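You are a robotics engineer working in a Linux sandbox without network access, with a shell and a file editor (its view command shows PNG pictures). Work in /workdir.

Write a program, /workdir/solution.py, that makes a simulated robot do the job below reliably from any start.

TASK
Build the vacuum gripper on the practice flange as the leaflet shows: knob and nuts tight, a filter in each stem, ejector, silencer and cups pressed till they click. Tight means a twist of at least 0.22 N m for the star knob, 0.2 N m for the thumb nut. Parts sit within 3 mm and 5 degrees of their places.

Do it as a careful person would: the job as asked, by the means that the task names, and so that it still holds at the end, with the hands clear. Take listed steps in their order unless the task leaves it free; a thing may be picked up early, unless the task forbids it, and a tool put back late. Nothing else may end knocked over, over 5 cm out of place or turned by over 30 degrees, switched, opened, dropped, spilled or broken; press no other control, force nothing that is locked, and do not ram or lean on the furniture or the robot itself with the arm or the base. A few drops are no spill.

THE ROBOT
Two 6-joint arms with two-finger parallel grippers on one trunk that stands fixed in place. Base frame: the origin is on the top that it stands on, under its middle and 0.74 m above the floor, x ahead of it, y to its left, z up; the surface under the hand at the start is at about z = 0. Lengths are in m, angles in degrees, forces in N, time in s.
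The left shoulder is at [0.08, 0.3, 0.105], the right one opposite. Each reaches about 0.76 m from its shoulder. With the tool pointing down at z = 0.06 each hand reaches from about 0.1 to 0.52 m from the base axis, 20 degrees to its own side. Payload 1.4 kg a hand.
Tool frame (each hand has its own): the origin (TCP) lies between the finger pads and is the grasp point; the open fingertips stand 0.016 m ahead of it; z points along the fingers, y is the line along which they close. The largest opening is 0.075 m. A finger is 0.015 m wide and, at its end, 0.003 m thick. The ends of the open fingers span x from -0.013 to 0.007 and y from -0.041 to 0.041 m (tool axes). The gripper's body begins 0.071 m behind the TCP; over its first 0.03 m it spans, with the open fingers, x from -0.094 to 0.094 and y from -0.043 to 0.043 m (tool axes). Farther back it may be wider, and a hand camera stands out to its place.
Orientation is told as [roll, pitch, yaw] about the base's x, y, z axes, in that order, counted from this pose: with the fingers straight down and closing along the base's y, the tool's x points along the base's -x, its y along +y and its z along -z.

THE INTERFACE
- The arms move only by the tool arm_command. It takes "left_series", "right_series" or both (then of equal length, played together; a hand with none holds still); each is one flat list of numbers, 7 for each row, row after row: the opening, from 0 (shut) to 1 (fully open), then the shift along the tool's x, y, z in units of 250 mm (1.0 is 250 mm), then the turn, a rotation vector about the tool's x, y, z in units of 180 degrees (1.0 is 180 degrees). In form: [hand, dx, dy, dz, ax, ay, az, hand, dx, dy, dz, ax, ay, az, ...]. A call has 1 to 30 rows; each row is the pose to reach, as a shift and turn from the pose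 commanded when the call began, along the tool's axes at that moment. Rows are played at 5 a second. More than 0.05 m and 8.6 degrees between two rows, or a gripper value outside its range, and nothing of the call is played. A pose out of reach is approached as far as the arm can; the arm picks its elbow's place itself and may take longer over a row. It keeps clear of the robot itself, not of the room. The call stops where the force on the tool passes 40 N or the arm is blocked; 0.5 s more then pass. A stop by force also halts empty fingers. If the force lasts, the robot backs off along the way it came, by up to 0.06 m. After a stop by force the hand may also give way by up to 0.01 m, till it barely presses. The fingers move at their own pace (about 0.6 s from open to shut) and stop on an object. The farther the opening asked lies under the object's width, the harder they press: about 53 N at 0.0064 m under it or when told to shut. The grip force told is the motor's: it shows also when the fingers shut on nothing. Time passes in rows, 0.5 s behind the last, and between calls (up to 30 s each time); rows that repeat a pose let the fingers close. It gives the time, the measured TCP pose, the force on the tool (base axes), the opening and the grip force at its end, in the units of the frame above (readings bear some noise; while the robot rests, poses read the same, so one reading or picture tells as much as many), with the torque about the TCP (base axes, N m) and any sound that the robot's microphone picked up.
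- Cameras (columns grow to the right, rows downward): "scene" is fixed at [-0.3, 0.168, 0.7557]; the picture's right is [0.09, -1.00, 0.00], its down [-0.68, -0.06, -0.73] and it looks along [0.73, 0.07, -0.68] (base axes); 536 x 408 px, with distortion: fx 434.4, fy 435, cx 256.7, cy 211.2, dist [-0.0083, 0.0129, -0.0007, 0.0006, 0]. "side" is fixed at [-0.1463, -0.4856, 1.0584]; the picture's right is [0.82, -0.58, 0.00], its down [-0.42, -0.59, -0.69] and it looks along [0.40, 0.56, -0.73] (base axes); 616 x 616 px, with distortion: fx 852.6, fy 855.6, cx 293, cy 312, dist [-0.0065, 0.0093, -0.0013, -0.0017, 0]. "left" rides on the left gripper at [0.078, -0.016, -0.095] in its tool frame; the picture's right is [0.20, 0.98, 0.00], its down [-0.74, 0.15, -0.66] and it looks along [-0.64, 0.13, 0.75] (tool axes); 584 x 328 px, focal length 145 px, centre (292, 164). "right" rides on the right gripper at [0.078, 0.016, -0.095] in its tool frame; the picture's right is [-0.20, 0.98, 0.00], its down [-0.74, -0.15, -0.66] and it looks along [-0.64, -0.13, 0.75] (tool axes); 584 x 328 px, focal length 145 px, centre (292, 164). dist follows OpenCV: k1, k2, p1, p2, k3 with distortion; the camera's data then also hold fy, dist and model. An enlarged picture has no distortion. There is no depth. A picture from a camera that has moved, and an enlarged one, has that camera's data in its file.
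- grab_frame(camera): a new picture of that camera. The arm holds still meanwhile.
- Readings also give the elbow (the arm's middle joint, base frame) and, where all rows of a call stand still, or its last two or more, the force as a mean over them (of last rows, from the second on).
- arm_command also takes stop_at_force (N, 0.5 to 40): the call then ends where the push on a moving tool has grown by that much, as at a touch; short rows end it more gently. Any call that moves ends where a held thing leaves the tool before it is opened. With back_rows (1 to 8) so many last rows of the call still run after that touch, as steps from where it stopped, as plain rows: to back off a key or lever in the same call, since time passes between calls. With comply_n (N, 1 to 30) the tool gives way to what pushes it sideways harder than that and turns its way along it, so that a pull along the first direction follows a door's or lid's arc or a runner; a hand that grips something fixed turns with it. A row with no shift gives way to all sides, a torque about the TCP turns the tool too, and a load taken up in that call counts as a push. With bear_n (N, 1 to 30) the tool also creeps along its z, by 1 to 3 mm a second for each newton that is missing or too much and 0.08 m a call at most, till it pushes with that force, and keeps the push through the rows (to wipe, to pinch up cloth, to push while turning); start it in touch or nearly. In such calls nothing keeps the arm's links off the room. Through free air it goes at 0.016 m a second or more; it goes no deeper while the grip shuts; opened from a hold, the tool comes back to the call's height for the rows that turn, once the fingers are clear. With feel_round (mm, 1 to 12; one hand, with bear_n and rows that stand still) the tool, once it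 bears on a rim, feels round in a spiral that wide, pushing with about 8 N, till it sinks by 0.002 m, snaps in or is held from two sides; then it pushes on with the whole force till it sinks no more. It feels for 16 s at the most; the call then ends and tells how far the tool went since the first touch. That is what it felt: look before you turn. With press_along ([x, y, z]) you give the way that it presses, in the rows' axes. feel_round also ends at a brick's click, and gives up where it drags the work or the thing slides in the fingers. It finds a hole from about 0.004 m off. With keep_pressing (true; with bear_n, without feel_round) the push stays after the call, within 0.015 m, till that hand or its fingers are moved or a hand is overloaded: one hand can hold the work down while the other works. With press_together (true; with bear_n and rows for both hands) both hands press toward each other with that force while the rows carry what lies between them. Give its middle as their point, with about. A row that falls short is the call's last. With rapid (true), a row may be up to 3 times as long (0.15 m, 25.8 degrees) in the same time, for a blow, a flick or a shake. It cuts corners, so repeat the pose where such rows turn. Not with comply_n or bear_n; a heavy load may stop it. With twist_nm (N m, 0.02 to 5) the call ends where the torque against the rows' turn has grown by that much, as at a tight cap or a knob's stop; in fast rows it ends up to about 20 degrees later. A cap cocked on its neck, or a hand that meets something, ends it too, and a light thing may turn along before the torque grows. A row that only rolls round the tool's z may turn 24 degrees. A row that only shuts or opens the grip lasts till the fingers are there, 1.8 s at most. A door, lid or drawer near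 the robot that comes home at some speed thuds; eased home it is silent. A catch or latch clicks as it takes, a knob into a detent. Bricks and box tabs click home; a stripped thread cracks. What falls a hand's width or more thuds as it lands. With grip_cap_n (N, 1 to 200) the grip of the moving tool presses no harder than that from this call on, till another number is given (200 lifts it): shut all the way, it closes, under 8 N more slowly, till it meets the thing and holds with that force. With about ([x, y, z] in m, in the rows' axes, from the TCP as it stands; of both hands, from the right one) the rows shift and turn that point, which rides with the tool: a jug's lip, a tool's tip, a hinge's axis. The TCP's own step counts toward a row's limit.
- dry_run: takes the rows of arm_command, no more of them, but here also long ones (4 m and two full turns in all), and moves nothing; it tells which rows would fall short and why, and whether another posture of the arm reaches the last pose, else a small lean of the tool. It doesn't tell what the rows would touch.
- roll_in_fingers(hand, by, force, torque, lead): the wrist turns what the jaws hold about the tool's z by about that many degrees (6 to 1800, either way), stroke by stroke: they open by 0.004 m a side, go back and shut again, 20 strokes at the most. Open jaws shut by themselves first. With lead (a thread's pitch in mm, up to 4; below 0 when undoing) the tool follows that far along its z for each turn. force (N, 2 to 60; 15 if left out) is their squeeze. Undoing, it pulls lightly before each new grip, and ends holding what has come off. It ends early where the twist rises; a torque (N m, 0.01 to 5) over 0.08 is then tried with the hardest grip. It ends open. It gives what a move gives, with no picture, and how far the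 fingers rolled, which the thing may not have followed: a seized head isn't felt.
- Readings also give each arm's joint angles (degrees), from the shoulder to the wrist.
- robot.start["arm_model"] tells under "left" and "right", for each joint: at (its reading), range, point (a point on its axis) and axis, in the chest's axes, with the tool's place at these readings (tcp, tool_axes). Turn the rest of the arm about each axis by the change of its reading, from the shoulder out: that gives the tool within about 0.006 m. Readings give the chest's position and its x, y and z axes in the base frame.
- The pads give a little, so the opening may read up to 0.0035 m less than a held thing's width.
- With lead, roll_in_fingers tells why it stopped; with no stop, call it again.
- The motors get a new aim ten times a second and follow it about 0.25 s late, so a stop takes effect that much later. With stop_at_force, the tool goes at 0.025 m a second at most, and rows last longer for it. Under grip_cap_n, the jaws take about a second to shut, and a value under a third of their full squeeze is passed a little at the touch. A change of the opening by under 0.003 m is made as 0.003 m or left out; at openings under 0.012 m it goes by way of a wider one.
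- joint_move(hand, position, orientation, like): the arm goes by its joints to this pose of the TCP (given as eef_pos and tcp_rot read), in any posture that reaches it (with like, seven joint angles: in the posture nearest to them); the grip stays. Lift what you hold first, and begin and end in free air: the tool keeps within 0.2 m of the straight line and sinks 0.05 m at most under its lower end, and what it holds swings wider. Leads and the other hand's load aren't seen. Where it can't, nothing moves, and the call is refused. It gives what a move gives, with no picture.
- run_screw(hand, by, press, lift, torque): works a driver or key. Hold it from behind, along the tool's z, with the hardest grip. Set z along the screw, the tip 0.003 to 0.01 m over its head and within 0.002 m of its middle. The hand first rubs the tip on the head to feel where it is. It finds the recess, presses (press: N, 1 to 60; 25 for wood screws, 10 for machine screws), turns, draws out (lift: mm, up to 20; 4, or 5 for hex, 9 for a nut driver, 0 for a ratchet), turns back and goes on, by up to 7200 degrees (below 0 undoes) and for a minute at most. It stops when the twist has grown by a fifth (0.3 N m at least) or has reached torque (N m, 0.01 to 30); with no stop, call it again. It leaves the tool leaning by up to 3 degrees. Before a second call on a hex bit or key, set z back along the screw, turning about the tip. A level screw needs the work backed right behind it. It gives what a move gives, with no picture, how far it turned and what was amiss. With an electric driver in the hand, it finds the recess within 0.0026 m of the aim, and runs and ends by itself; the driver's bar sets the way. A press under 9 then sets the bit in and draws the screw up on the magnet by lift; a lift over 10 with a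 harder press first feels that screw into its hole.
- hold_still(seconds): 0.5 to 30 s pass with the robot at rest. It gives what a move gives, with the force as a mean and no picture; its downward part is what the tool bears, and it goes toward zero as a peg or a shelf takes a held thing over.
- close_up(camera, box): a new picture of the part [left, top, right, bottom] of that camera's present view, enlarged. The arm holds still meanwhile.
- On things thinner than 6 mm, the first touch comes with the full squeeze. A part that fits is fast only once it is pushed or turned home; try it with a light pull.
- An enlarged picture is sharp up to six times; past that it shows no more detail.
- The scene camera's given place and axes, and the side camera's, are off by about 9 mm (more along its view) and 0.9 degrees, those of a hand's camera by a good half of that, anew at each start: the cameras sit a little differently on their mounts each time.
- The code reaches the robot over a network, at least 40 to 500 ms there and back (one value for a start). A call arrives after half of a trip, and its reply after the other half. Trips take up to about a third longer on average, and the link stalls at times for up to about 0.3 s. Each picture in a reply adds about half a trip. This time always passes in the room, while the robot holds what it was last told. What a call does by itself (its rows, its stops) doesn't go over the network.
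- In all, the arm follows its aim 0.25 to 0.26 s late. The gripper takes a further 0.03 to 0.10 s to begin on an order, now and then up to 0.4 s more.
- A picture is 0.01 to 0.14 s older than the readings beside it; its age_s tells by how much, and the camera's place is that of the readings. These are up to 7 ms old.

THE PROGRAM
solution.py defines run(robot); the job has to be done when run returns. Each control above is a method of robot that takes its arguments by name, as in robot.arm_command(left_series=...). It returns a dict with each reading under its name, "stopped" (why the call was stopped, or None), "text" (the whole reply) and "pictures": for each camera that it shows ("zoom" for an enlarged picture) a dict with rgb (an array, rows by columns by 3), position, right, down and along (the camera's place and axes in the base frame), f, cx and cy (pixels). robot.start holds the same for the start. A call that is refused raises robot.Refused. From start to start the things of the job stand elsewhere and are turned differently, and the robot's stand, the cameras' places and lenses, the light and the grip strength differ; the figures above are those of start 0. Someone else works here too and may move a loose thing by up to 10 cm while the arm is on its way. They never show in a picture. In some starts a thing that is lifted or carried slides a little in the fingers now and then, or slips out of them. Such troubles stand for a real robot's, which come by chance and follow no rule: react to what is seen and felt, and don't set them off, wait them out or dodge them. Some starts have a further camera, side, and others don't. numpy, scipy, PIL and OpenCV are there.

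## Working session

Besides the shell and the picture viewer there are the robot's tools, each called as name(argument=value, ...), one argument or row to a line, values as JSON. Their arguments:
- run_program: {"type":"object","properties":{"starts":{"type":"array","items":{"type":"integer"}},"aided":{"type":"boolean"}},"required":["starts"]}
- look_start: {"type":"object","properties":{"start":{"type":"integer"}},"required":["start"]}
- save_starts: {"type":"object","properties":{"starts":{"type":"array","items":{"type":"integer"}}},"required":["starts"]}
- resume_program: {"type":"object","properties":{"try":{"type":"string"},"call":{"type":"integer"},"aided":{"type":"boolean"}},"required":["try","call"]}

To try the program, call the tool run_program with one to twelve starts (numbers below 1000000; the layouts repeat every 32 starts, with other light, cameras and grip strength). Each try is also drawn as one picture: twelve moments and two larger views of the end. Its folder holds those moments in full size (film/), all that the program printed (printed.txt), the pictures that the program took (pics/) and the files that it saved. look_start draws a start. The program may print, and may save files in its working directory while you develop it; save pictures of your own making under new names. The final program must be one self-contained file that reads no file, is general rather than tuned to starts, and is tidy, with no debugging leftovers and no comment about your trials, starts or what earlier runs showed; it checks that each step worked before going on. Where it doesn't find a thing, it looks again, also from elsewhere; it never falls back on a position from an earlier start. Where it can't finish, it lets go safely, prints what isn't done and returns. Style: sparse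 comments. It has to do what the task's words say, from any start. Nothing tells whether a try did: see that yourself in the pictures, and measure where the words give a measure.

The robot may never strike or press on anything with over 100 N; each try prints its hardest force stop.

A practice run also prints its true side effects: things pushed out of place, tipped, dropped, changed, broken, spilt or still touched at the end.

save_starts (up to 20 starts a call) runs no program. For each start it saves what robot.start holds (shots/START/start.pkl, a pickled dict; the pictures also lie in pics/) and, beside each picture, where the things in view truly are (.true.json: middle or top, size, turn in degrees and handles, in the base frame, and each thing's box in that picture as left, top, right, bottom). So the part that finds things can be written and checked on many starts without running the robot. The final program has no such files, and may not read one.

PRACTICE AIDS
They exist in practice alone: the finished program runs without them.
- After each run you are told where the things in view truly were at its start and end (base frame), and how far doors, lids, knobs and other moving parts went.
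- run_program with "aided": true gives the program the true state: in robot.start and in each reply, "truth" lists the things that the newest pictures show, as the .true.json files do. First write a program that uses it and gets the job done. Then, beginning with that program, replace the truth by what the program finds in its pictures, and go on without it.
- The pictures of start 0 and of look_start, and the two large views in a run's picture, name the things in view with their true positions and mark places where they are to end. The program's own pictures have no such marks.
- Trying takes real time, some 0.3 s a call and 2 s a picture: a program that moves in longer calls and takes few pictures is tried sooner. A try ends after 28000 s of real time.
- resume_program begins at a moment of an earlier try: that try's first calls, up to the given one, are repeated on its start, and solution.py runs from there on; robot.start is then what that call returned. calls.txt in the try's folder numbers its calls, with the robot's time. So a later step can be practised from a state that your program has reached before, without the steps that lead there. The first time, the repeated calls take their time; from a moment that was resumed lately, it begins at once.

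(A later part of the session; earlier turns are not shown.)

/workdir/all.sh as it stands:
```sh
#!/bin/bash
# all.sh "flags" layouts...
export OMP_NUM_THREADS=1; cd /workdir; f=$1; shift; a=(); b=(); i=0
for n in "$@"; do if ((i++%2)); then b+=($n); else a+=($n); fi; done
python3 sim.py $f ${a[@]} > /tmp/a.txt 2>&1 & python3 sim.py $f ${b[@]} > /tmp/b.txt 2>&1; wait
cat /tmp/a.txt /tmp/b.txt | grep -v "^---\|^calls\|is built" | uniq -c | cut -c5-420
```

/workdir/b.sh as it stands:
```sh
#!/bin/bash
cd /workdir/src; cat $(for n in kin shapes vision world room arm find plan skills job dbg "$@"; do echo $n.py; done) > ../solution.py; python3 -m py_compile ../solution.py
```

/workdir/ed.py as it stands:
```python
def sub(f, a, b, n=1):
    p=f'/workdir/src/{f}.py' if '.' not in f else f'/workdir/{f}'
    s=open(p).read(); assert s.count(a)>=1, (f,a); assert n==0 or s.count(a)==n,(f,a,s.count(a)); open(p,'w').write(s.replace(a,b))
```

```bash
cd /workdir && python3 - <<'EOF'
from ed import sub
sub('arm',"abs(far - q)[3:5].max() < 0.3 and","abs(far - q)[3:5].max() < 0.35 and")
EOF
grep "chose nut\|chose knob" /tmp/s/{0,25,12,7,16}/notes.txt; grep "chose nut" runs/039*/notes.txt; grep -n "SIM" -B3 -A1 /tmp/s/0/notes.txt | sed -n 1,20p | cut -c1-200
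```

```text
/tmp/s/0/notes.txt:[123 181] chose knob [214. 264.   0.] [   0.    0. -124.] cost 0.69 tilt 16 stroke 190
/tmp/s/0/notes.txt:[341 561] chose nut [138.1  70.8  -0. ] [0. 0. 0.] cost 0.93 tilt 16 stroke 130
/tmp/s/0/notes.txt:[439 763] chose nut [170.7 225.8   0. ] [0. 0. 0.] cost 0.91 tilt 3 stroke 200
/tmp/s/25/notes.txt:[101 148] chose knob [298. 240.   0.] [   0.    0. -157.] cost 0.60 tilt 16 stroke 190
/tmp/s/25/notes.txt:[310 514] chose nut [197.9 194.7  -0. ] [0. 0. 0.] cost 1.00 tilt 16 stroke 130
/tmp/s/25/notes.txt:[408 712] chose nut [ 94.6 163.6  -0. ] [0. 0. 0.] cost 0.85 tilt 10 stroke 200
/tmp/s/12/notes.txt:[114 164] chose knob [248. 241.   0.] [   0.    0. -124.] cost 0.66 tilt 10 stroke 200
/tmp/s/12/notes.txt:[320 525] chose nut [134.8 122.5  -0. ] [0. 0. 0.] cost 1.00 tilt 16 stroke 130
/tmp/s/12/notes.txt:[425 734] chose nut [140.3 188.7   0. ] [0. 0. 0.] cost 0.85 tilt 10 stroke 200
/tmp/s/7/notes.txt:[137 210] chose knob [307. 229.   0.] [   0.    0. -128.] cost 0.63 tilt 16 stroke 190
/tmp/s/7/notes.txt:[348 578] chose nut [132.6  26.8   0. ] [  0.    0.  -50.4] cost 0.93 tilt 16 stroke 130
/tmp/s/7/notes.txt:[443 774] chose nut [196.6 183.9   0. ] [0. 0. 0.] cost 0.76 tilt 16 stroke 200
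/tmp/s/16/notes.txt:[105 155] chose knob [214. 290.   0.] [   0.    0. -135.] cost 0.69 tilt 16 stroke 190
/tmp/s/16/notes.txt:[320 531] chose nut [223.4 171.3   0. ] [0. 0. 0.] cost 0.96 tilt 16 stroke 130
/tmp/s/16/notes.txt:[418 730] chose nut [181.2 200.3   0. ] [0. 0. 0.] cost 0.80 tilt 16 stroke 200
runs/039_start32/notes.txt:[397 740] chose nut [138.7  64.5  -0. ] [-0. -0.  0.] cost 0.78 tilt 16 stroke 170
runs/039_start32/notes.txt:[502 981] chose nut [170.9 218.2   0. ] [ 0.  0. -0.] cost 0.85 tilt 10 stroke 200
runs/039_start35/notes.txt:[332 566] chose nut [205.8 -83.1   0. ] [ 0. -0. -0.] cost 0.70 tilt 16 stroke 200
runs/039_start35/notes.txt:[428 775] chose nut [112.9 -41.6   0.2] [ 0. -0. -0.] cost 0.75 tilt 10 stroke 200
runs/039_start35/notes.txt:[490 891] chose nut [116.7 -46.1   0.2] [0.  0.  0.2] cost 0.70 tilt 16 stroke 200
runs/039_start35/notes.txt:[556 1014] chose nut [121.9 -49.6   0.4] [0.  0.  0.4] cost 0.70 tilt 16 stroke 200
runs/039_start35/notes.txt:[620 1133] chose nut [126.9 -54.    0.4] [0.  0.  0.4] cost 0.70 tilt 16 stroke 200
runs/039_start36/notes.txt:[374 574] chose nut [218.5 155.4   0.1] [-0. -0.  0.] cost 1.07 tilt 28 stroke 130
runs/039_start36/notes.txt:[490 785] chose nut [134.2 173.5   0. ] [-0. -0. -0.] cost 0.84 tilt 16 stroke 180
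runs/039_start42/notes.txt:[469 753] chose nut [247.8 252.1   0. ] [ 0. -0. -0.] cost 1.10 tilt 28 stroke 130
runs/039_start42/notes.txt:[593 977] chose nut [145.6 167.9  -0. ] [ 0. -0. -0.] cost 0.82 tilt 16 stroke 190
203-[457 791]   at [-0.1  0.1  4.2] [  -0.2   -0.  -153.3] [0.   0.   2.14]
204-[459 798] stroke 0 200 False -0.03 [] [0.   0.   0.79] 0.025 [87.  -0.  32.2] [   0.     0.  -153.3]
205-[465 813] stroke 1 200 False -0.02 [] [0. 0. 0.] 0.025 [87.  -0.  32.4] [   0.     0.  -153.3]
206:[466 815] SIM touch finger nut -0.5  None
207-[471 828] stroke 2 200 False 0.03 [] [0.   0.   0.23] 0.025 [87.  -0.  31.9] [   0.     0.  -153.3]
208:[472 830] SIM touch finger nut -0.5  None
209-[475 842] stroke 3 200 False 0.07 [] [0.   0.   0.23] 0.025 [87.  -0.  31.3] [   0.     0.  -153.3]
210:[476 843] SIM touch finger nut -0.5  None
211-[479 855] stroke 4 200 False 0.09 [] [0.   0.   0.23] 0.025 [87.  -0.  30.8] [   0.     0.  -153.3]
212:[480 857] SIM touch finger nut -0.5  None
213-[483 868] stroke 5 200 False 0.02 [] [0.   0.   0.23] 0.025 [87.  -0.  30.2] [   0.     0.  -153.3]
214:[484 870] SIM touch finger nut -0.5  None
215-[489 884] stroke 6 200 False 0.03 [] [0.   0.   0.22] 0.025 [87.  -0.  29.7] [   0.     0.  -153.3]
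216:[490 885] SIM touch finger nut -0.5  None
217-[495 898] stroke 7 200 False 0.06 [] [0.   0.   0.23] 0.025 [87.  -0.  29.1] [   0.     0.  -153.3]
218:[496 900] SIM touch finger nut -0.5  None
219-[499 912] stroke 8 200 False 0.04 [] [0.   0.   0.23] 0.025 [87.  -0.  28.6] [   0.     0.  -153.3]
220:[500 913] SIM touch finger nut -0.5  None
221-[503 921] STOP None the torque grew
```

```bash
cd /workdir && ./b.sh && cp solution.py old/solution_041.py && (nohup ./all.sh "mock" 1 2 4 5 8 9 10 13 14 15 17 18 19 22 23 26 27 28 29 31 > /tmp/rest.txt 2>&1 &)
```

```text
(no output)
```

run_program(
  starts=[64,67,70,71,75,76,80,84,85,88,89,94],
  aided=true,
)

```text
start 64: the program ran to its end; ended at 1932 s after 1218 calls; force stops 0; side effects: none; picture: runs/041_start64/film.png
truly, at the start (base frame, m): gripper frame middle [0.612, 0.511, 0.02], turned -167.0 degrees; cup stem middle [0.458, 0.109, 0.029], turned -120.0 degrees; filter middle [0.414, 0.134, 0.016], turned -120.0 degrees; cup stem middle [0.434, 0.067, 0.029], turned -120.0 degrees; filter middle [0.39, 0.092, 0.016], turned -120.0 degrees; cup stem middle [0.41, 0.026, 0.029], turned -120.0 degrees; filter middle [0.367, 0.05, 0.016], turned -120.0 degrees; cup stem middle [0.386, -0.016, 0.029], turned -120.0 degrees; filter middle [0.343, 0.009, 0.016], turned -120.0 degrees; keeper plate middle [0.754, 0.437, 0.016], turned -47.0 degrees; keeper plate middle [0.803, 0.384, 0.016], turned -47.0 degrees; star knob middle [0.214, 0.264, 0.008], turned -124.0 degrees; suction cup middle [0.334, 0.231, 0.018], turned -146.0 degrees; suction cup middle [0.301, 0.128, 0.018], turned -155.0 degrees; suction cup middle [0.226, 0.064, 0.018], turned -155.0 degrees; suction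 cup middle [0.169, -0.046, 0.018], turned -143.0 degrees
truly, at the end (base frame, m): gripper frame middle [0.451, 0.26, 0.062], turned -135.0 degrees; cup stem middle [0.478, 0.356, 0.073], turned -86.0 degrees; filter middle [0.355, 0.233, 0.098], turned 162.0 degrees; cup stem middle [0.548, 0.286, 0.073], turned -90.0 degrees; filter middle [0.426, 0.163, 0.098], turned -107.0 degrees; cup stem middle [0.426, 0.163, 0.073], turned -102.0 degrees; cup stem middle [0.355, 0.233, 0.073], turned -88.0 degrees; keeper plate middle [0.39, 0.198, 0.066], turned -135.0 degrees; keeper plate middle [0.513, 0.321, 0.066], turned -135.0 degrees; star knob middle [0.451, 0.26, 0.066], turned -94.0 degrees; suction cup middle [0.435, 0.361, 0.02], turned -74.0 degrees; suction cup middle [0.426, 0.163, 0.107], turned -140.0 degrees; suction cup middle [0.548, 0.286, 0.107], turned -106.0 degrees; suction cup middle [0.478, 0.356, 0.107], turned -65.0 degrees; thumb nut middle [0.39, 0.198, 0.078], turned -124.0 degrees; thumb nut middle [0.513, 0.321, 0.078], turned -83.0 degrees
filter: a pose lies out of reach
cup: the arm stopped (stopped in row 8 (left hand): the held thing left the tool; the commanded pose is now the measured one)
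cup: no cup is to be seen
cup: no cup is to be seen
cup: no cup is to be seen
cup: no cup is to be seen
cup: no cup is to be seen
Giving up: the cup could not be fitted. Not fitted: cup.
calls 1218 real 2175 cpu 181

start 67: the program ran to its end; ended at 1367 s after 733 calls; force stops 0; side effects: none; picture: runs/041_start67/film.png
truly, at the start (base frame, m): gripper frame middle [0.253, 0.376, 0.02], turned -99.0 degrees; cup stem middle [0.399, -0.014, 0.029], turned -95.0 degrees; filter middle [0.349, -0.01, 0.016], turned -95.0 degrees; cup stem middle [0.395, -0.062, 0.029], turned -95.0 degrees; filter middle [0.345, -0.058, 0.016], turned -95.0 degrees; cup stem middle [0.391, -0.11, 0.029], turned -95.0 degrees; filter middle [0.341, -0.105, 0.016], turned -95.0 degrees; cup stem middle [0.387, -0.157, 0.029], turned -95.0 degrees; filter middle [0.337, -0.153, 0.016], turned -95.0 degrees; keeper plate middle [0.381, 0.499, 0.016], turned -5.0 degrees; keeper plate middle [0.453, 0.492, 0.016], turned -5.0 degrees; star knob middle [0.172, 0.107, 0.008], turned -68.0 degrees; suction cup middle [0.202, -0.012, 0.018], turned -90.0 degrees; suction cup middle [0.261, -0.099, 0.018], turned -90.0 degrees; suction cup middle [0.191, -0.161, 0.018], turned -71.0 degrees; suction cup middle [0.173, -0.231, 0.018], turned -100.0 degrees
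truly, at the end (base frame, m): gripper frame middle [0.285, 0.153, 0.062], turned -90.0 degrees; cup stem middle [0.334, 0.065, 0.073], turned -92.0 degrees; filter middle [0.335, 0.24, 0.098], turned -75.0 degrees; cup stem middle [0.235, 0.066, 0.073], turned -101.0 degrees; filter middle [0.334, 0.065, 0.098], turned -84.0 degrees; cup stem middle [0.335, 0.239, 0.073], turned -57.0 degrees; filter middle [0.235, 0.066, 0.098], turned -92.0 degrees; cup stem middle [0.235, 0.24, 0.073], turned -29.0 degrees; filter middle [0.235, 0.239, 0.098], turned -40.0 degrees; keeper plate middle [0.284, 0.066, 0.066], turned -91.0 degrees; keeper plate middle [0.285, 0.239, 0.066], turned -90.0 degrees; star knob middle [0.285, 0.152, 0.066], turned 22.0 degrees; suction cup middle [0.335, 0.239, 0.107], turned -36.0 degrees; suction cup middle [0.235, 0.066, 0.107], turned -79.0 degrees; suction cup middle [0.334, 0.065, 0.107], turned -37.0 degrees; suction cup middle [0.235, 0.24, 0.107], turned 4.0 degrees
The gripper is built.
calls 733 real 1477 cpu 68

start 70: the program ran to its end; ended at 1586 s after 799 calls; force stops 0; side effects: none; picture: runs/041_start70/film.png
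truly, at the start (base frame, m): gripper frame middle [0.2, 0.018, 0.02], turned -79.0 degrees; cup stem middle [0.455, -0.388, 0.029], turned -89.0 degrees; filter middle [0.405, -0.389, 0.016], turned -89.0 degrees; cup stem middle [0.456, -0.436, 0.029], turned -89.0 degrees; filter middle [0.406, -0.437, 0.016], turned -89.0 degrees; cup stem middle [0.457, -0.484, 0.029], turned -89.0 degrees; filter middle [0.407, -0.485, 0.016], turned -89.0 degrees; cup stem middle [0.459, -0.532, 0.029], turned -89.0 degrees; filter middle [0.409, -0.533, 0.016], turned -89.0 degrees; keeper plate middle [0.365, 0.067, 0.016], turned -18.0 degrees; keeper plate middle [0.433, 0.045, 0.016], turned -18.0 degrees; star knob middle [0.17, -0.324, 0.008], turned -127.0 degrees; suction cup middle [0.294, -0.428, 0.018], turned -82.0 degrees; suction cup middle [0.194, -0.431, 0.018], turned -69.0 degrees; suction cup middle [0.329, -0.545, 0.018], turned -66.0 degrees; suction cup middle [0.381, -0.665, 0.018], turned -129.0 degrees
truly, at the end (base frame, m): gripper frame middle [0.285, -0.248, 0.062], turned -90.0 degrees; cup stem middle [0.335, -0.161, 0.073], turned -49.0 degrees; filter middle [0.235, -0.335, 0.098], turned -116.0 degrees; cup stem middle [0.235, -0.335, 0.073], turned -113.0 degrees; filter middle [0.335, -0.335, 0.098], turned -74.0 degrees; cup stem middle [0.235, -0.161, 0.073], turned -24.0 degrees; filter middle [0.335, -0.161, 0.098], turned -33.0 degrees; cup stem middle [0.335, -0.335, 0.073], turned -66.0 degrees; filter middle [0.235, -0.161, 0.098], turned -15.0 degrees; keeper plate middle [0.285, -0.161, 0.066], turned -90.0 degrees; keeper plate middle [0.285, -0.335, 0.066], turned -90.0 degrees; star knob middle [0.285, -0.248, 0.066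], turned 10.0 degrees; suction cup middle [0.235, -0.161, 0.107], turned -27.0 degrees; suction cup middle [0.235, -0.335, 0.107], turned -19.0 degrees; suction cup middle [0.335, -0.161, 0.107], turned 5.0 degrees; suction cup middle [0.335, -0.335, 0.107], turned -87.0 degrees
The gripper is built.
calls 799 real 1725 cpu 78

start 71: the program ran to its end; ended at 1542 s after 857 calls; force stops 0; side effects: none; picture: runs/041_start71/film.png
truly, at the start (base frame, m): gripper frame middle [0.544, 0.436, 0.02], turned -140.0 degrees; cup stem middle [0.485, 0.101, 0.029], turned -140.0 degrees; filter middle [0.453, 0.14, 0.016], turned -140.0 degrees; cup stem middle [0.448, 0.071, 0.029], turned -140.0 degrees; filter middle [0.416, 0.109, 0.016], turned -140.0 degrees; cup stem middle [0.411, 0.04, 0.029], turned -140.0 degrees; filter middle [0.379, 0.079, 0.016], turned -140.0 degrees; cup stem middle [0.374, 0.01, 0.029], turned -140.0 degrees; filter middle [0.342, 0.048, 0.016], turned -140.0 degrees; keeper plate middle [0.746, 0.369, 0.016], turned -26.0 degrees; keeper plate middle [0.81, 0.338, 0.016], turned -26.0 degrees; star knob middle [0.307, 0.229, 0.008], turned -128.0 degrees; suction cup middle [0.332, 0.288, 0.018], turned -132.0 degrees; suction cup middle [0.288, 0.111, 0.018], turned -155.0 degrees; suction cup middle [0.162, 0.105, 0.018], turned -173.0 degrees; suction cup middle [0.151, -0.053, 0.018], turned -168.0 degrees
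truly, at the end (base frame, m): gripper frame middle [0.45, 0.26, 0.062], turned -135.0 degrees; cup stem middle [0.425, 0.163, 0.073], turned -136.0 degrees; filter middle [0.425, 0.163, 0.098], turned -140.0 degrees; cup stem middle [0.477, 0.356, 0.073], turned -102.0 degrees; filter middle [0.354, 0.234, 0.098], turned -35.0 degrees; cup stem middle [0.354, 0.234, 0.073], turned -117.0 degrees; cup stem middle [0.547, 0.286, 0.073], turned -99.0 degrees; filter middle [0.548, 0.286, 0.098], turned -100.0 degrees; keeper plate middle [0.512, 0.321, 0.066], turned -135.0 degrees; keeper plate middle [0.389, 0.199, 0.066], turned -135.0 degrees; star knob middle [0.451, 0.26, 0.066], turned -79.0 degrees; suction cup middle [0.354, 0.234, 0.107], turned -85.0 degrees; suction cup middle [0.425, 0.163, 0.107], turned -135.0 degrees; suction cup middle [0.477, 0.356, 0.107], turned -101.0 degrees; suction cup middle [0.547, 0.286, 0.107], turned -94.0 degrees; thumb nut middle [0.512, 0.322, 0.078], turned -118.0 degrees
The gripper is built.
calls 857 real 1692 cpu 78

start 75: the program ran to its end; ended at 1718 s after 864 calls; force stops 0; side effects: none; picture: runs/041_start75/film.png
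truly, at the start (base frame, m): gripper frame middle [0.488, 0.497, 0.02], turned -122.0 degrees; cup stem middle [0.445, 0.007, 0.029], turned -138.0 degrees; filter middle [0.411, 0.044, 0.016], turned -138.0 degrees; cup stem middle [0.409, -0.025, 0.029], turned -138.0 degrees; filter middle [0.376, 0.012, 0.016], turned -138.0 degrees; cup stem middle [0.373, -0.057, 0.029], turned -138.0 degrees; filter middle [0.34, -0.02, 0.016], turned -138.0 degrees; cup stem middle [0.337, -0.089, 0.029], turned -138.0 degrees; filter middle [0.304, -0.052, 0.016], turned -138.0 degrees; keeper plate middle [0.612, 0.382, 0.016], turned -59.0 degrees; keeper plate middle [0.649, 0.32, 0.016], turned -59.0 degrees; star knob middle [0.359, 0.234, 0.008], turned -162.0 degrees; suction cup middle [0.338, 0.126, 0.018], turned -167.0 degrees; suction cup middle [0.256, 0.178, 0.018], turned -109.0 degrees; suction cup middle [0.225, 0.086, 0.018], turned -148.0 degrees; suction cup middle [0.149, -0.013, 0.018], turned -121.0 degrees
truly, at the end (base frame, m): gripper frame middle [0.45, 0.26, 0.062], turned -135.0 degrees; cup stem middle [0.424, 0.163, 0.073], turned -122.0 degrees; filter middle [0.424, 0.163, 0.098], turned -123.0 degrees; cup stem middle [0.353, 0.234, 0.073], turned -108.0 degrees; filter middle [0.354, 0.234, 0.098], turned -111.0 degrees; cup stem middle [0.547, 0.286, 0.073], turned -91.0 degrees; filter middle [0.548, 0.286, 0.098], turned -90.0 degrees; cup stem middle [0.477, 0.356, 0.073], turned -75.0 degrees; filter middle [0.477, 0.356, 0.098], turned -75.0 degrees; keeper plate middle [0.388, 0.198, 0.066], turned -135.0 degrees; keeper plate middle [0.512, 0.32, 0.066], turned -135.0 degrees; star knob middle [0.451, 0.26, 0.066], turned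 -107.0 degrees; suction cup middle [0.547, 0.286, 0.107], turned -137.0 degrees; suction cup middle [0.424, 0.163, 0.107], turned -95.0 degrees; suction cup middle [0.477, 0.356, 0.107], turned -88.0 degrees; suction cup middle [0.353, 0.234, 0.107], turned -59.0 degrees
The gripper is built.
calls 864 real 1861 cpu 73

start 76: the program ran to its end; ended at 1110 s after 658 calls; force stops 0; side effects: none; picture: runs/041_start76/film.png
truly, at the start (base frame, m): gripper frame middle [0.507, 0.44, 0.02], turned -131.0 degrees; cup stem middle [0.449, 0.118, 0.029], turned -130.0 degrees; filter middle [0.411, 0.15, 0.016], turned -130.0 degrees; cup stem middle [0.418, 0.081, 0.029], turned -130.0 degrees; filter middle [0.38, 0.114, 0.016], turned -130.0 degrees; cup stem middle [0.387, 0.045, 0.029], turned -130.0 degrees; filter middle [0.349, 0.077, 0.016], turned -130.0 degrees; cup stem middle [0.356, 0.008, 0.029], turned -130.0 degrees; filter middle [0.318, 0.04, 0.016], turned -130.0 degrees; keeper plate middle [0.667, 0.389, 0.016], turned -42.0 degrees; keeper plate middle [0.721, 0.341, 0.016], turned -42.0 degrees; star knob middle [0.248, 0.241, 0.008], turned -124.0 degrees; suction cup middle [0.32, 0.266, 0.018], turned -144.0 degrees; suction cup middle [0.249, 0.122, 0.018], turned -125.0 degrees; suction cup middle [0.205, 0.047, 0.018], turned -118.0 degrees; suction cup middle [0.058, 0.072, 0.018], turned -105.0 degrees
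truly, at the end (base frame, m): gripper frame middle [0.451, 0.259, 0.062], turned -135.0 degrees; cup stem middle [0.548, 0.285, 0.073], turned -107.0 degrees; filter middle [0.218, -0.059, 0.012], turned -173.0 degrees; cup stem middle [0.354, 0.234, 0.073], turned -112.0 degrees; filter middle [0.38, 0.114, 0.016], turned -130.0 degrees; cup stem middle [0.425, 0.163, 0.073], turned -112.0 degrees; filter middle [0.349, 0.077, 0.016], turned -130.0 degrees; cup stem middle [0.478, 0.356, 0.073], turned -77.0 degrees; filter middle [0.318, 0.04, 0.016], turned -130.0 degrees; keeper plate middle [0.389, 0.199, 0.066], turned -135.0 degrees; keeper plate middle [0.513, 0.321, 0.066], turned -135.0 degrees; star knob middle [0.451, 0.26, 0.066], turned -80.0 degrees; suction cup middle [0.32, 0.266, 0.018], turned -144.0 degrees; suction cup middle [0.249, 0.122, 0.018], turned -125.0 degrees; suction cup middle [0.205, 0.047, 0.018], turned -118.0 degrees; suction cup middle [0.058, 0.072, 0.018], turned -105.0 degrees
frame: the arm stopped (stopped in row 3 (left hand): the held thing left the tool; the commanded pose is now the measured one)
silencer: the arm stopped (stopped in row 4 (left hand): the held thing left the tool; the commanded pose is now the measured one)
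silencer: the silencer was not where it had been
silencer: the silencer was not where it had been
silencer: the silencer was not where it had been
silencer: the silencer was not where it had been
silencer: the silencer was not where it had been
Giving up: the silencer could not be fitted. Not fitted: silencer, ejector, filter, filter, filter, filter, cup, cup, cup, cup.
calls 658 real 1253 cpu 67

start 80: the program ran to its end; ended at 1496 s after 888 calls; force stops 0; side effects: none; picture: runs/041_start80/film.png
truly, at the start (base frame, m): gripper frame middle [0.508, 0.43, 0.02], turned -171.0 degrees; cup stem middle [0.46, 0.075, 0.029], turned -137.0 degrees; filter middle [0.425, 0.112, 0.016], turned -137.0 degrees; cup stem middle [0.425, 0.042, 0.029], turned -137.0 degrees; filter middle [0.39, 0.079, 0.016], turned -137.0 degrees; cup stem middle [0.39, 0.01, 0.029], turned -137.0 degrees; filter middle [0.355, 0.046, 0.016], turned -137.0 degrees; cup stem middle [0.355, -0.023, 0.029], turned -137.0 degrees; filter middle [0.32, 0.013, 0.016], turned -137.0 degrees; keeper plate middle [0.758, 0.405, 0.016], turned -43.0 degrees; keeper plate middle [0.81, 0.356, 0.016], turned -43.0 degrees; suction cup middle [0.313, 0.2, 0.018], turned -132.0 degrees; suction cup middle [0.278, 0.129, 0.018], turned -134.0 degrees; suction cup middle [0.207, 0.06, 0.018], turned -156.0 degrees; suction cup middle [0.072, 0.061, 0.018], turned -100.0 degrees; thumb nut middle [0.18, 0.203, 0.008], turned -148.0 degrees
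truly, at the end (base frame, m): gripper frame middle [0.451, 0.26, 0.062], turned -135.0 degrees; cup stem middle [0.425, 0.163, 0.073], turned -128.0 degrees; filter middle [0.355, 0.234, 0.098], turned 178.0 degrees; cup stem middle [0.548, 0.286, 0.073], turned -104.0 degrees; filter middle [0.477, 0.357, 0.098], turned -95.0 degrees; cup stem middle [0.477, 0.357, 0.073], turned -88.0 degrees; filter middle [0.425, 0.164, 0.098], turned -117.0 degrees; cup stem middle [0.355, 0.234, 0.073], turned -102.0 degrees; filter middle [0.548, 0.286, 0.098], turned -90.0 degrees; keeper plate middle [0.389, 0.199, 0.066], turned -135.0 degrees; keeper plate middle [0.513, 0.322, 0.066], turned -135.0 degrees; star knob middle [0.451, 0.26, 0.066], turned -128.0 degrees; suction cup middle [0.354, 0.234, 0.107], turned -22.0 degrees; suction cup middle [0.548, 0.286, 0.107], turned -98.0 degrees; suction cup middle [0.477, 0.357, 0.107], turned -90.0 degrees; suction cup middle [0.425, 0.163, 0.107], turned 26.0 degrees
The gripper is built.
calls 888 real 1679 cpu 88

start 84: the program ran to its end; ended at 3041 s after 1782 calls; force stops 0; side effects: none; picture: runs/041_start84/film.png
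truly, at the start (base frame, m): gripper frame middle [0.522, 0.531, 0.02], turned -134.0 degrees; cup stem middle [0.449, 0.026, 0.029], turned -149.0 degrees; filter middle [0.423, 0.069, 0.016], turned -149.0 degrees; cup stem middle [0.408, 0.001, 0.029], turned -149.0 degrees; filter middle [0.382, 0.044, 0.016], turned -149.0 degrees; cup stem middle [0.368, -0.024, 0.029], turned -149.0 degrees; filter middle [0.341, 0.019, 0.016], turned -149.0 degrees; cup stem middle [0.327, -0.049, 0.029], turned -149.0 degrees; filter middle [0.3, -0.006, 0.016], turned -149.0 degrees; keeper plate middle [0.664, 0.394, 0.016], turned -21.0 degrees; keeper plate middle [0.731, 0.368, 0.016], turned -21.0 degrees; star knob middle [0.27, 0.311, 0.008], turned -112.0 degrees; suction cup middle [0.29, 0.193, 0.018], turned -127.0 degrees; suction cup middle [0.239, 0.149, 0.018], turned -138.0 degrees; suction cup middle [0.199, 0.046, 0.018], turned -117.0 degrees; suction cup middle [0.11, -0.001, 0.018], turned -125.0 degrees
truly, at the end (base frame, m): gripper frame middle [0.451, 0.26, 0.062], turned -135.0 degrees; cup stem middle [0.354, 0.234, 0.073], turned -126.0 degrees; filter middle [0.423, 0.069, 0.016], turned -149.0 degrees; cup stem middle [0.425, 0.163, 0.073], turned -128.0 degrees; filter middle [0.382, 0.044, 0.016], turned -149.0 degrees; cup stem middle [0.548, 0.286, 0.073], turned -104.0 degrees; filter middle [0.341, 0.019, 0.016], turned -149.0 degrees; cup stem middle [0.477, 0.356, 0.073], turned -88.0 degrees; filter middle [0.3, -0.006, 0.016], turned -149.0 degrees; keeper plate middle [0.513, 0.321, 0.066], turned -135.0 degrees; keeper plate middle [0.389, 0.198, 0.066], turned -135.0 degrees; star knob middle [0.451, 0.26, 0.066], turned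 -91.0 degrees; suction cup middle [0.29, 0.193, 0.018], turned -127.0 degrees; suction cup middle [0.239, 0.149, 0.018], turned -138.0 degrees; suction cup middle [0.199, 0.046, 0.018], turned -117.0 degrees; suction cup middle [0.11, -0.001, 0.018], turned -125.0 degrees
nut: the arm stopped (stopped in row 4 (left hand): the held thing left the tool; the commanded pose is now the measured one)
nut: the nut does not get tight
nut: the nut does not get tight
nut: the nut does not get tight
nut: the nut does not get tight
nut: the nut does not get tight
Giving up: the nut could not be fitted. Not fitted: nut, silencer, ejector, filter, filter, filter, filter, cup, cup, cup, cup.
calls 1782 real 3359 cpu 109

start 85: the program ran to its end; ended at 1937 s after 967 calls; force stops 0; side effects: none; picture: runs/041_start85/film.png
truly, at the start (base frame, m): gripper frame middle [0.526, 0.516, 0.02], turned -127.0 degrees; cup stem middle [0.48, 0.147, 0.029], turned -117.0 degrees; filter middle [0.436, 0.17, 0.016], turned -117.0 degrees; cup stem middle [0.458, 0.104, 0.029], turned -117.0 degrees; filter middle [0.414, 0.127, 0.016], turned -117.0 degrees; cup stem middle [0.436, 0.062, 0.029], turned -117.0 degrees; filter middle [0.392, 0.084, 0.016], turned -117.0 degrees; cup stem middle [0.414, 0.019, 0.029], turned -117.0 degrees; filter middle [0.37, 0.042, 0.016], turned -117.0 degrees; keeper plate middle [0.627, 0.423, 0.016], turned -35.0 degrees; keeper plate middle [0.686, 0.382, 0.016], turned -35.0 degrees; star knob middle [0.317, 0.374, 0.008], turned -133.0 degrees; suction cup middle [0.314, 0.236, 0.018], turned -101.0 degrees; suction cup middle [0.268, 0.163, 0.018], turned -120.0 degrees; suction cup middle [0.24, 0.084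, 0.018], turned -140.0 degrees; suction cup middle [0.29, -0.066, 0.018], turned -107.0 degrees
truly, at the end (base frame, m): gripper frame middle [0.487, 0.295, 0.062], turned -135.0 degrees; cup stem middle [0.46, 0.198, 0.073], turned -113.0 degrees; filter middle [0.39, 0.27, 0.098], turned -164.0 degrees; cup stem middle [0.514, 0.392, 0.073], turned -80.0 degrees; filter middle [0.46, 0.198, 0.098], turned -106.0 degrees; cup stem middle [0.584, 0.321, 0.073], turned -82.0 degrees; filter middle [0.514, 0.392, 0.098], turned -73.0 degrees; cup stem middle [0.39, 0.269, 0.073], turned -84.0 degrees; filter middle [0.584, 0.321, 0.098], turned -75.0 degrees; keeper plate middle [0.549, 0.356, 0.066], turned -135.0 degrees; keeper plate middle [0.426, 0.234, 0.066], turned -135.0 degrees; star knob middle [0.486, 0.295, 0.066], turned -116.0 degrees; suction cup middle [0.39, 0.269, 0.107], turned -62.0 degrees; suction cup middle [0.514, 0.392, 0.107], turned -75.0 degrees; suction cup middle [0.584, 0.321, 0.107], turned -85.0 degrees; suction cup middle [0.46, 0.198, 0.107], turned -61.0 degrees
The gripper is built.
calls 967 real 2040 cpu 107

start 88: the program ran to its end; ended at 622 s after 338 calls; force stops 0; side effects: none; picture: runs/041_start88/film.png
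truly, at the start (base frame, m): gripper frame middle [0.592, 0.501, 0.02], turned -159.0 degrees; cup stem middle [0.456, 0.03, 0.029], turned -136.0 degrees; filter middle [0.422, 0.066, 0.016], turned -136.0 degrees; cup stem middle [0.422, -0.003, 0.029], turned -136.0 degrees; filter middle [0.387, 0.033, 0.016], turned -136.0 degrees; cup stem middle [0.387, -0.036, 0.029], turned -136.0 degrees; filter middle [0.353, 0.0, 0.016], turned -136.0 degrees; cup stem middle [0.353, -0.069, 0.029], turned -136.0 degrees; filter middle [0.318, -0.033, 0.016], turned -136.0 degrees; keeper plate middle [0.717, 0.4, 0.016], turned -29.0 degrees; keeper plate middle [0.78, 0.366, 0.016], turned -29.0 degrees; star knob middle [0.247, 0.31, 0.008], turned -134.0 degrees; suction cup middle [0.455, 0.143, 0.018], turned -162.0 degrees; suction cup middle [0.363, 0.19, 0.018], turned -96.0 degrees; suction cup middle [0.305, 0.106, 0.018], turned -148.0 degrees; suction cup middle [0.231, 0.056, 0.018], turned -125.0 degrees
truly, at the end (base frame, m): gripper frame middle [0.487, 0.295, 0.062], turned -135.0 degrees; cup stem middle [0.461, 0.199, 0.073], turned -116.0 degrees; filter middle [0.422, 0.067, 0.016], turned -136.0 degrees; cup stem middle [0.513, 0.392, 0.073], turned -85.0 degrees; filter middle [0.387, 0.034, 0.016], turned -136.0 degrees; cup stem middle [0.584, 0.321, 0.073], turned -88.0 degrees; filter middle [0.353, 0.0, 0.016], turned -136.0 degrees; cup stem middle [0.39, 0.269, 0.073], turned -88.0 degrees; filter middle [0.318, -0.033, 0.016], turned -136.0 degrees; keeper plate middle [0.549, 0.357, 0.066], turned -135.0 degrees; keeper plate middle [0.78, 0.366, 0.016], turned -28.0 degrees; star knob middle [0.486, 0.295, 0.066], turned -132.0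 degrees; suction cup middle [0.337, 0.359, 0.018], turned -126.0 degrees; suction cup middle [0.363, 0.19, 0.018], turned -96.0 degrees; suction cup middle [0.305, 0.106, 0.018], turned -148.0 degrees; suction cup middle [0.231, 0.056, 0.018], turned -125.0 degrees
keeper: no keeper can be brought to its place
keeper: no keeper can be brought to its place
keeper: no keeper can be brought to its place
keeper: no keeper can be brought to its place
keeper: no keeper can be brought to its place
keeper: no keeper can be brought to its place
Giving up: the keeper could not be fitted. Not fitted: keeper, nut, nut, silencer, ejector, filter, filter, filter, filter, cup, cup, cup, cup.
calls 338 real 600 cpu 39

start 89: the program ran to its end; ended at 1444 s after 824 calls; force stops 0; side effects: none; picture: runs/041_start89/film.png
truly, at the start (base frame, m): gripper frame middle [0.505, 0.493, 0.02], turned -112.0 degrees; cup stem middle [0.406, 0.058, 0.029], turned -122.0 degrees; filter middle [0.363, 0.085, 0.016], turned -122.0 degrees; cup stem middle [0.38, 0.018, 0.029], turned -122.0 degrees; filter middle [0.338, 0.044, 0.016], turned -122.0 degrees; cup stem middle [0.355, -0.023, 0.029], turned -122.0 degrees; filter middle [0.312, 0.004, 0.016], turned -122.0 degrees; cup stem middle [0.329, -0.063, 0.029], turned -122.0 degrees; filter middle [0.287, -0.037, 0.016], turned -122.0 degrees; keeper plate middle [0.718, 0.381, 0.016], turned -17.0 degrees; keeper plate middle [0.787, 0.36, 0.016], turned -17.0 degrees; star knob middle [0.298, 0.24, 0.008], turned -157.0 degrees; suction cup middle [0.316, 0.146, 0.018], turned -108.0 degrees; suction cup middle [0.255, 0.101, 0.018], turned -142.0 degrees; suction cup middle [0.18, 0.073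, 0.018], turned -125.0 degrees; suction cup middle [0.076, 0.06, 0.018], turned -137.0 degrees
truly, at the end (base frame, m): gripper frame middle [0.451, 0.26, 0.062], turned -135.0 degrees; cup stem middle [0.477, 0.357, 0.073], turned -79.0 degrees; filter middle [0.548, 0.286, 0.098], turned -88.0 degrees; cup stem middle [0.547, 0.286, 0.073], turned -83.0 degrees; filter middle [0.354, 0.233, 0.098], turned -92.0 degrees; cup stem middle [0.424, 0.163, 0.073], turned -96.0 degrees; filter middle [0.477, 0.356, 0.098], turned -65.0 degrees; cup stem middle [0.354, 0.233, 0.073], turned -82.0 degrees; filter middle [0.425, 0.163, 0.098], turned -86.0 degrees; keeper plate middle [0.513, 0.321, 0.066], turned -135.0 degrees; keeper plate middle [0.389, 0.197, 0.066], turned -135.0 degrees; star knob middle [0.451, 0.26, 0.066], turned -95.0 degrees; suction cup middle [0.547, 0.286, 0.107], turned -77.0 degrees; suction cup middle [0.477, 0.357, 0.107], turned -88.0 degrees; suction cup middle [0.18, 0.073, 0.018], turned -125.0 degrees; suction cup middle [0.076, 0.06, 0.018], turned -137.0 degrees
cup: no cup can be brought to its place
cup: no cup can be brought to its place
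cup: no cup can be brought to its place
cup: no cup can be brought to its place
cup: no cup can be brought to its place
cup: no cup can be brought to its place
Giving up: the cup could not be fitted. Not fitted: cup, cup.
calls 824 real 1579 cpu 144

start 94: the program ran to its end; ended at 602 s after 361 calls; force stops 0; side effects: none; picture: runs/041_start94/film.png
truly, at the start (base frame, m): gripper frame middle [0.535, 0.511, 0.02], turned -115.0 degrees; cup stem middle [0.453, 0.037, 0.029], turned -145.0 degrees; filter middle [0.424, 0.078, 0.016], turned -145.0 degrees; cup stem middle [0.413, 0.009, 0.029], turned -145.0 degrees; filter middle [0.385, 0.05, 0.016], turned -145.0 degrees; cup stem middle [0.374, -0.018, 0.029], turned -145.0 degrees; filter middle [0.345, 0.023, 0.016], turned -145.0 degrees; cup stem middle [0.335, -0.046, 0.029], turned -145.0 degrees; filter middle [0.306, -0.005, 0.016], turned -145.0 degrees; keeper plate middle [0.768, 0.479, 0.016], turned -56.0 degrees; keeper plate middle [0.809, 0.42, 0.016], turned -56.0 degrees; star knob middle [0.403, 0.313, 0.008], turned -152.0 degrees; suction cup middle [0.386, 0.196, 0.018], turned -111.0 degrees; suction cup middle [0.303, 0.162, 0.018], turned -96.0 degrees; suction cup middle [0.235, 0.103, 0.018], turned -164.0 degrees; suction cup middle [0.182, -0.009, 0.018], turned -152.0 degrees
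truly, at the end (base frame, m): gripper frame middle [0.487, 0.295, 0.062], turned -135.0 degrees; cup stem middle [0.584, 0.321, 0.073], turned -109.0 degrees; filter middle [0.424, 0.078, 0.016], turned -145.0 degrees; cup stem middle [0.39, 0.268, 0.073], turned -112.0 degrees; filter middle [0.385, 0.05, 0.016], turned -145.0 degrees; cup stem middle [0.513, 0.392, 0.073], turned -89.0 degrees; filter middle [0.345, 0.023, 0.016], turned -145.0 degrees; cup stem middle [0.461, 0.198, 0.073], turned -109.0 degrees; filter middle [0.306, -0.005, 0.016], turned -145.0 degrees; keeper plate middle [0.549, 0.357, 0.066], turned -135.0 degrees; keeper plate middle [0.807, 0.42, 0.016], turned -54.0 degrees; star knob middle [0.486, 0.295, 0.066], turned -58.0 degrees; suction cup middle [0.386, 0.196, 0.018], turned -111.0 degrees; suction cup middle [0.303, 0.162, 0.018], turned -96.0 degrees; suction cup middle [0.235, 0.103, 0.018], turned -164.0 degrees; suction cup middle [0.182, -0.009, 0.018], turned -152.0 degrees
keeper: no keeper can be brought to its place
keeper: no keeper can be brought to its place
keeper: no keeper can be brought to its place
keeper: no keeper can be brought to its place
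keeper: no keeper can be brought to its place
keeper: no keeper can be brought to its place
Giving up: the keeper could not be fitted. Not fitted: keeper, nut, nut, silencer, ejector, filter, filter, filter, filter, cup, cup, cup, cup.
calls 361 real 609 cpu 37
```

```bash
cd /workdir; cat /tmp/rest.txt | cut -c1-260; for s in 64 76 84; do echo == $s; grep -n "TROUBLE\|HEARD\|STOP" runs/041_start$s/notes.txt | grep -v "torque grew\|snap" | cut -c1-220 | head -12; done; grep -h "thud\|heard" runs/041*/texts.txt | grep -v snap | cut -c1-300 | head
```

```text
  1 1: sim 1271s pics 190 aside 5 drags 2 troubles 0 BAD [] []
  1 4: sim 1220s pics 184 aside 3 drags 1 troubles 0 BAD [] []
  1 8: sim 1264s pics 191 aside 4 drags 2 troubles 0 BAD [] []
  1 10: sim 1203s pics 175 aside 2 drags 2 troubles 0 BAD [] []
  6 keeper: no keeper can be brought to its place
  1 Giving up: the keeper could not be fitted. Not fitted: keeper, nut, nut, silencer, ejector, filter, filter, filter, filter, cup, cup, cup, cup.
  1 14: sim 489s pics 74 aside 2 drags 1 troubles 6 BAD ['keeper', 'nut', 'nut', 'silencer', 'ejector', 'filter', 'filter', 'filter', 'filter', 'cup', 'cup', 'cup', 'cup'] []
  1 17: sim 1162s pics 174 aside 2 drags 1 troubles 0 BAD [] []
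  1 19: sim 1217s pics 182 aside 4 drags 1 troubles 0 BAD [] []
  1 23: sim 1247s pics 189 aside 4 drags 2 troubles 0 BAD [] []
  6 keeper: no keeper can be brought to its place
  1 Giving up: the keeper could not be fitted. Not fitted: keeper, nut, nut, silencer, ejector, filter, filter, filter, filter, cup, cup, cup, cup.
  1 27: sim 461s pics 70 aside 1 drags 1 troubles 6 BAD ['keeper', 'nut', 'nut', 'silencer', 'ejector', 'filter', 'filter', 'filter', 'filter', 'cup', 'cup', 'cup', 'cup'] []
  1 29: sim 1280s pics 188 aside 4 drags 2 troubles 0 BAD [] []
  1 2: sim 1222s pics 185 aside 3 drags 2 troubles 0 BAD [] []
  6 nut: no nut can be brought to its place
  1 Giving up: the nut could not be fitted. Not fitted: nut, silencer, ejector, filter, filter, filter, filter, cup, cup, cup, cup.
  1 5: sim 601s pics 81 aside 0 drags 0 troubles 6 BAD ['nut', 'silencer', 'ejector', 'filter', 'filter', 'filter', 'filter', 'cup', 'cup', 'cup', 'cup'] []
  1 9: sim 1257s pics 188 aside 4 drags 2 troubles 0 BAD [] ['[307] touch body keeper 3.8  None']
  1 13: sim 1261s pics 192 aside 3 drags 2 troubles 0 BAD [] ['[478] touch finger nut -0.4  None', '[486] touch finger nut -0.5  None', '[490] touch finger nut -0.6  None', '[496] touch finger nut -0.6  None', '[502] touch finger nut -0.6  None', '[506] touch 
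  1 15: sim 1257s pics 187 aside 4 drags 2 troubles 0 BAD [] []
  1 18: sim 1253s pics 185 aside 3 drags 2 troubles 0 BAD [] []
  6 cup: no cup can be brought to its place
  1 Giving up: the cup could not be fitted. Not fitted: cup.
  1 22: sim 1228s pics 179 aside 3 drags 2 troubles 6 BAD ['cup'] []
  1 26: sim 1326s pics 202 aside 5 drags 2 troubles 0 BAD [] []
  1 28: sim 1225s pics 181 aside 4 drags 2 troubles 0 BAD [] []
  1 31: sim 1179s pics 176 aside 2 drags 1 troubles 0 BAD [] []
== 64
469:[700 1244] TROUBLE a pose lies out of reach
643:[914 1579] HEARD thud stopped in row 8 (left hand): the held thing left the tool; the commanded pose is now the measured one
644:[914 1579] TROUBLE the arm stopped (stopped in row 8 (left hand): the held thing left the tool; the commanded pose is now the measured one)
713:[974 1646] TROUBLE no cup is to be seen
782:[1034 1714] TROUBLE no cup is to be seen
851:[1094 1783] TROUBLE no cup is to be seen
920:[1154 1854] TROUBLE no cup is to be seen
989:[1214 1924] TROUBLE no cup is to be seen
== 76
122:[115 160] STOP None stopped in row 3 (left hand): the held thing left the tool; the commanded pose is now the measured one
123:[115 160] TROUBLE the arm stopped (stopped in row 3 (left hand): the held thing left the tool; the commanded pose is now the measured one)
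414:[619 1077] STOP None stopped in row 4 (left hand): the held thing left the tool; the commanded pose is now the measured one
415:[619 1077] TROUBLE the arm stopped (stopped in row 4 (left hand): the held thing left the tool; the commanded pose is now the measured one)
422:[626 1082] TROUBLE the silencer was not where it had been
429:[633 1088] TROUBLE the silencer was not where it had been
435:[640 1093] TROUBLE the silencer was not where it had been
442:[647 1099] TROUBLE the silencer was not where it had been
448:[654 1104] TROUBLE the silencer was not where it had been
== 84
354:[510 914] STOP None stopped in row 4 (left hand): the held thing left the tool; the commanded pose is now the measured one
355:[510 914] TROUBLE the arm stopped (stopped in row 4 (left hand): the held thing left the tool; the commanded pose is now the measured one)
473:[781 1372] TROUBLE the nut does not get tight
571:[1030 1786] TROUBLE the nut does not get tight
669:[1280 2204] TROUBLE the nut does not get tight
767:[1529 2619] TROUBLE the nut does not get tight
865:[1778 3033] TROUBLE the nut does not get tight
914 1578.8 arm_command {} stopped in row 8 (left hand): the held thing left the tool; the commanded pose is now the measured one heard: thud | stopped in row 8 (left hand): the held thing left the tool; the commanded pose is now the measured one
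```

```bash
cd /workdir && for s in 64 67 70 71 75 76 80 84 85 88 89 94; do echo "== $s: $(grep -c 'took' runs/041_start$s/notes.txt) takes"; awk '/=====/{if(k)printf "%s%d ", k, n/2; k=substr($4,1,2); n=0} /  at \[/{n++} END{printf "%s%d\n", k, n/2}' runs/041_start$s/notes.txt; done
```

```text
== 64: 24 takes
fr4 kn4 st1 st1 st1 st1 ke1 ke1 nu1 nu1 si1 ej1 fi3 fi1 fi1 fi1 cu1 cu1 cu1 cu0
== 67: 22 takes
fr1 kn1 st1 st1 st1 st1 ke1 ke1 nu1 nu1 si1 ej1 fi1 fi1 fi1 fi1 cu1 cu1 cu1 cu1
== 70: 23 takes
fr2 kn1 st1 st1 st1 st1 ke1 ke1 nu1 nu1 si2 ej1 fi1 fi2 fi1 fi1 cu3 cu1 cu1 cu1
== 71: 23 takes
fr3 kn1 st1 st1 st1 st1 ke1 ke1 nu1 nu1 si1 ej1 fi1 fi1 fi1 fi1 cu1 cu1 cu1 cu1
== 75: 23 takes
fr4 kn1 st1 st1 st1 st1 ke1 ke1 nu1 nu1 si1 ej1 fi1 fi1 fi1 fi1 cu9 cu1 cu1 cu3
== 76: 15 takes
fr3 kn3 st1 st1 st1 st1 ke1 ke1 nu1 nu1 si0
== 80: 21 takes
fr2 kn1 st1 st1 st1 st1 ke1 ke1 nu1 nu1 si1 ej1 fi1 fi1 fi1 fi1 cu1 cu1 cu1 cu1
== 84: 17 takes
fr2 kn1 st1 st1 st1 st1 ke1 ke1 nu1 nu1
== 85: 23 takes
fr2 kn1 st1 st1 st1 st1 ke1 ke1 nu1 nu1 si1 ej1 fi1 fi1 fi1 fi2 cu1 cu1 cu1 cu1
== 88: 8 takes
fr2 kn1 st1 st1 st1 st1 ke1 ke0
== 89: 20 takes
fr2 kn1 st1 st1 st1 st2 ke1 ke1 nu1 nu1 si1 ej1 fi1 fi1 fi1 fi1 cu1 cu1 cu0
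== 94: 8 takes
fr2 kn1 st2 st1 st1 st1 ke1 ke0
```

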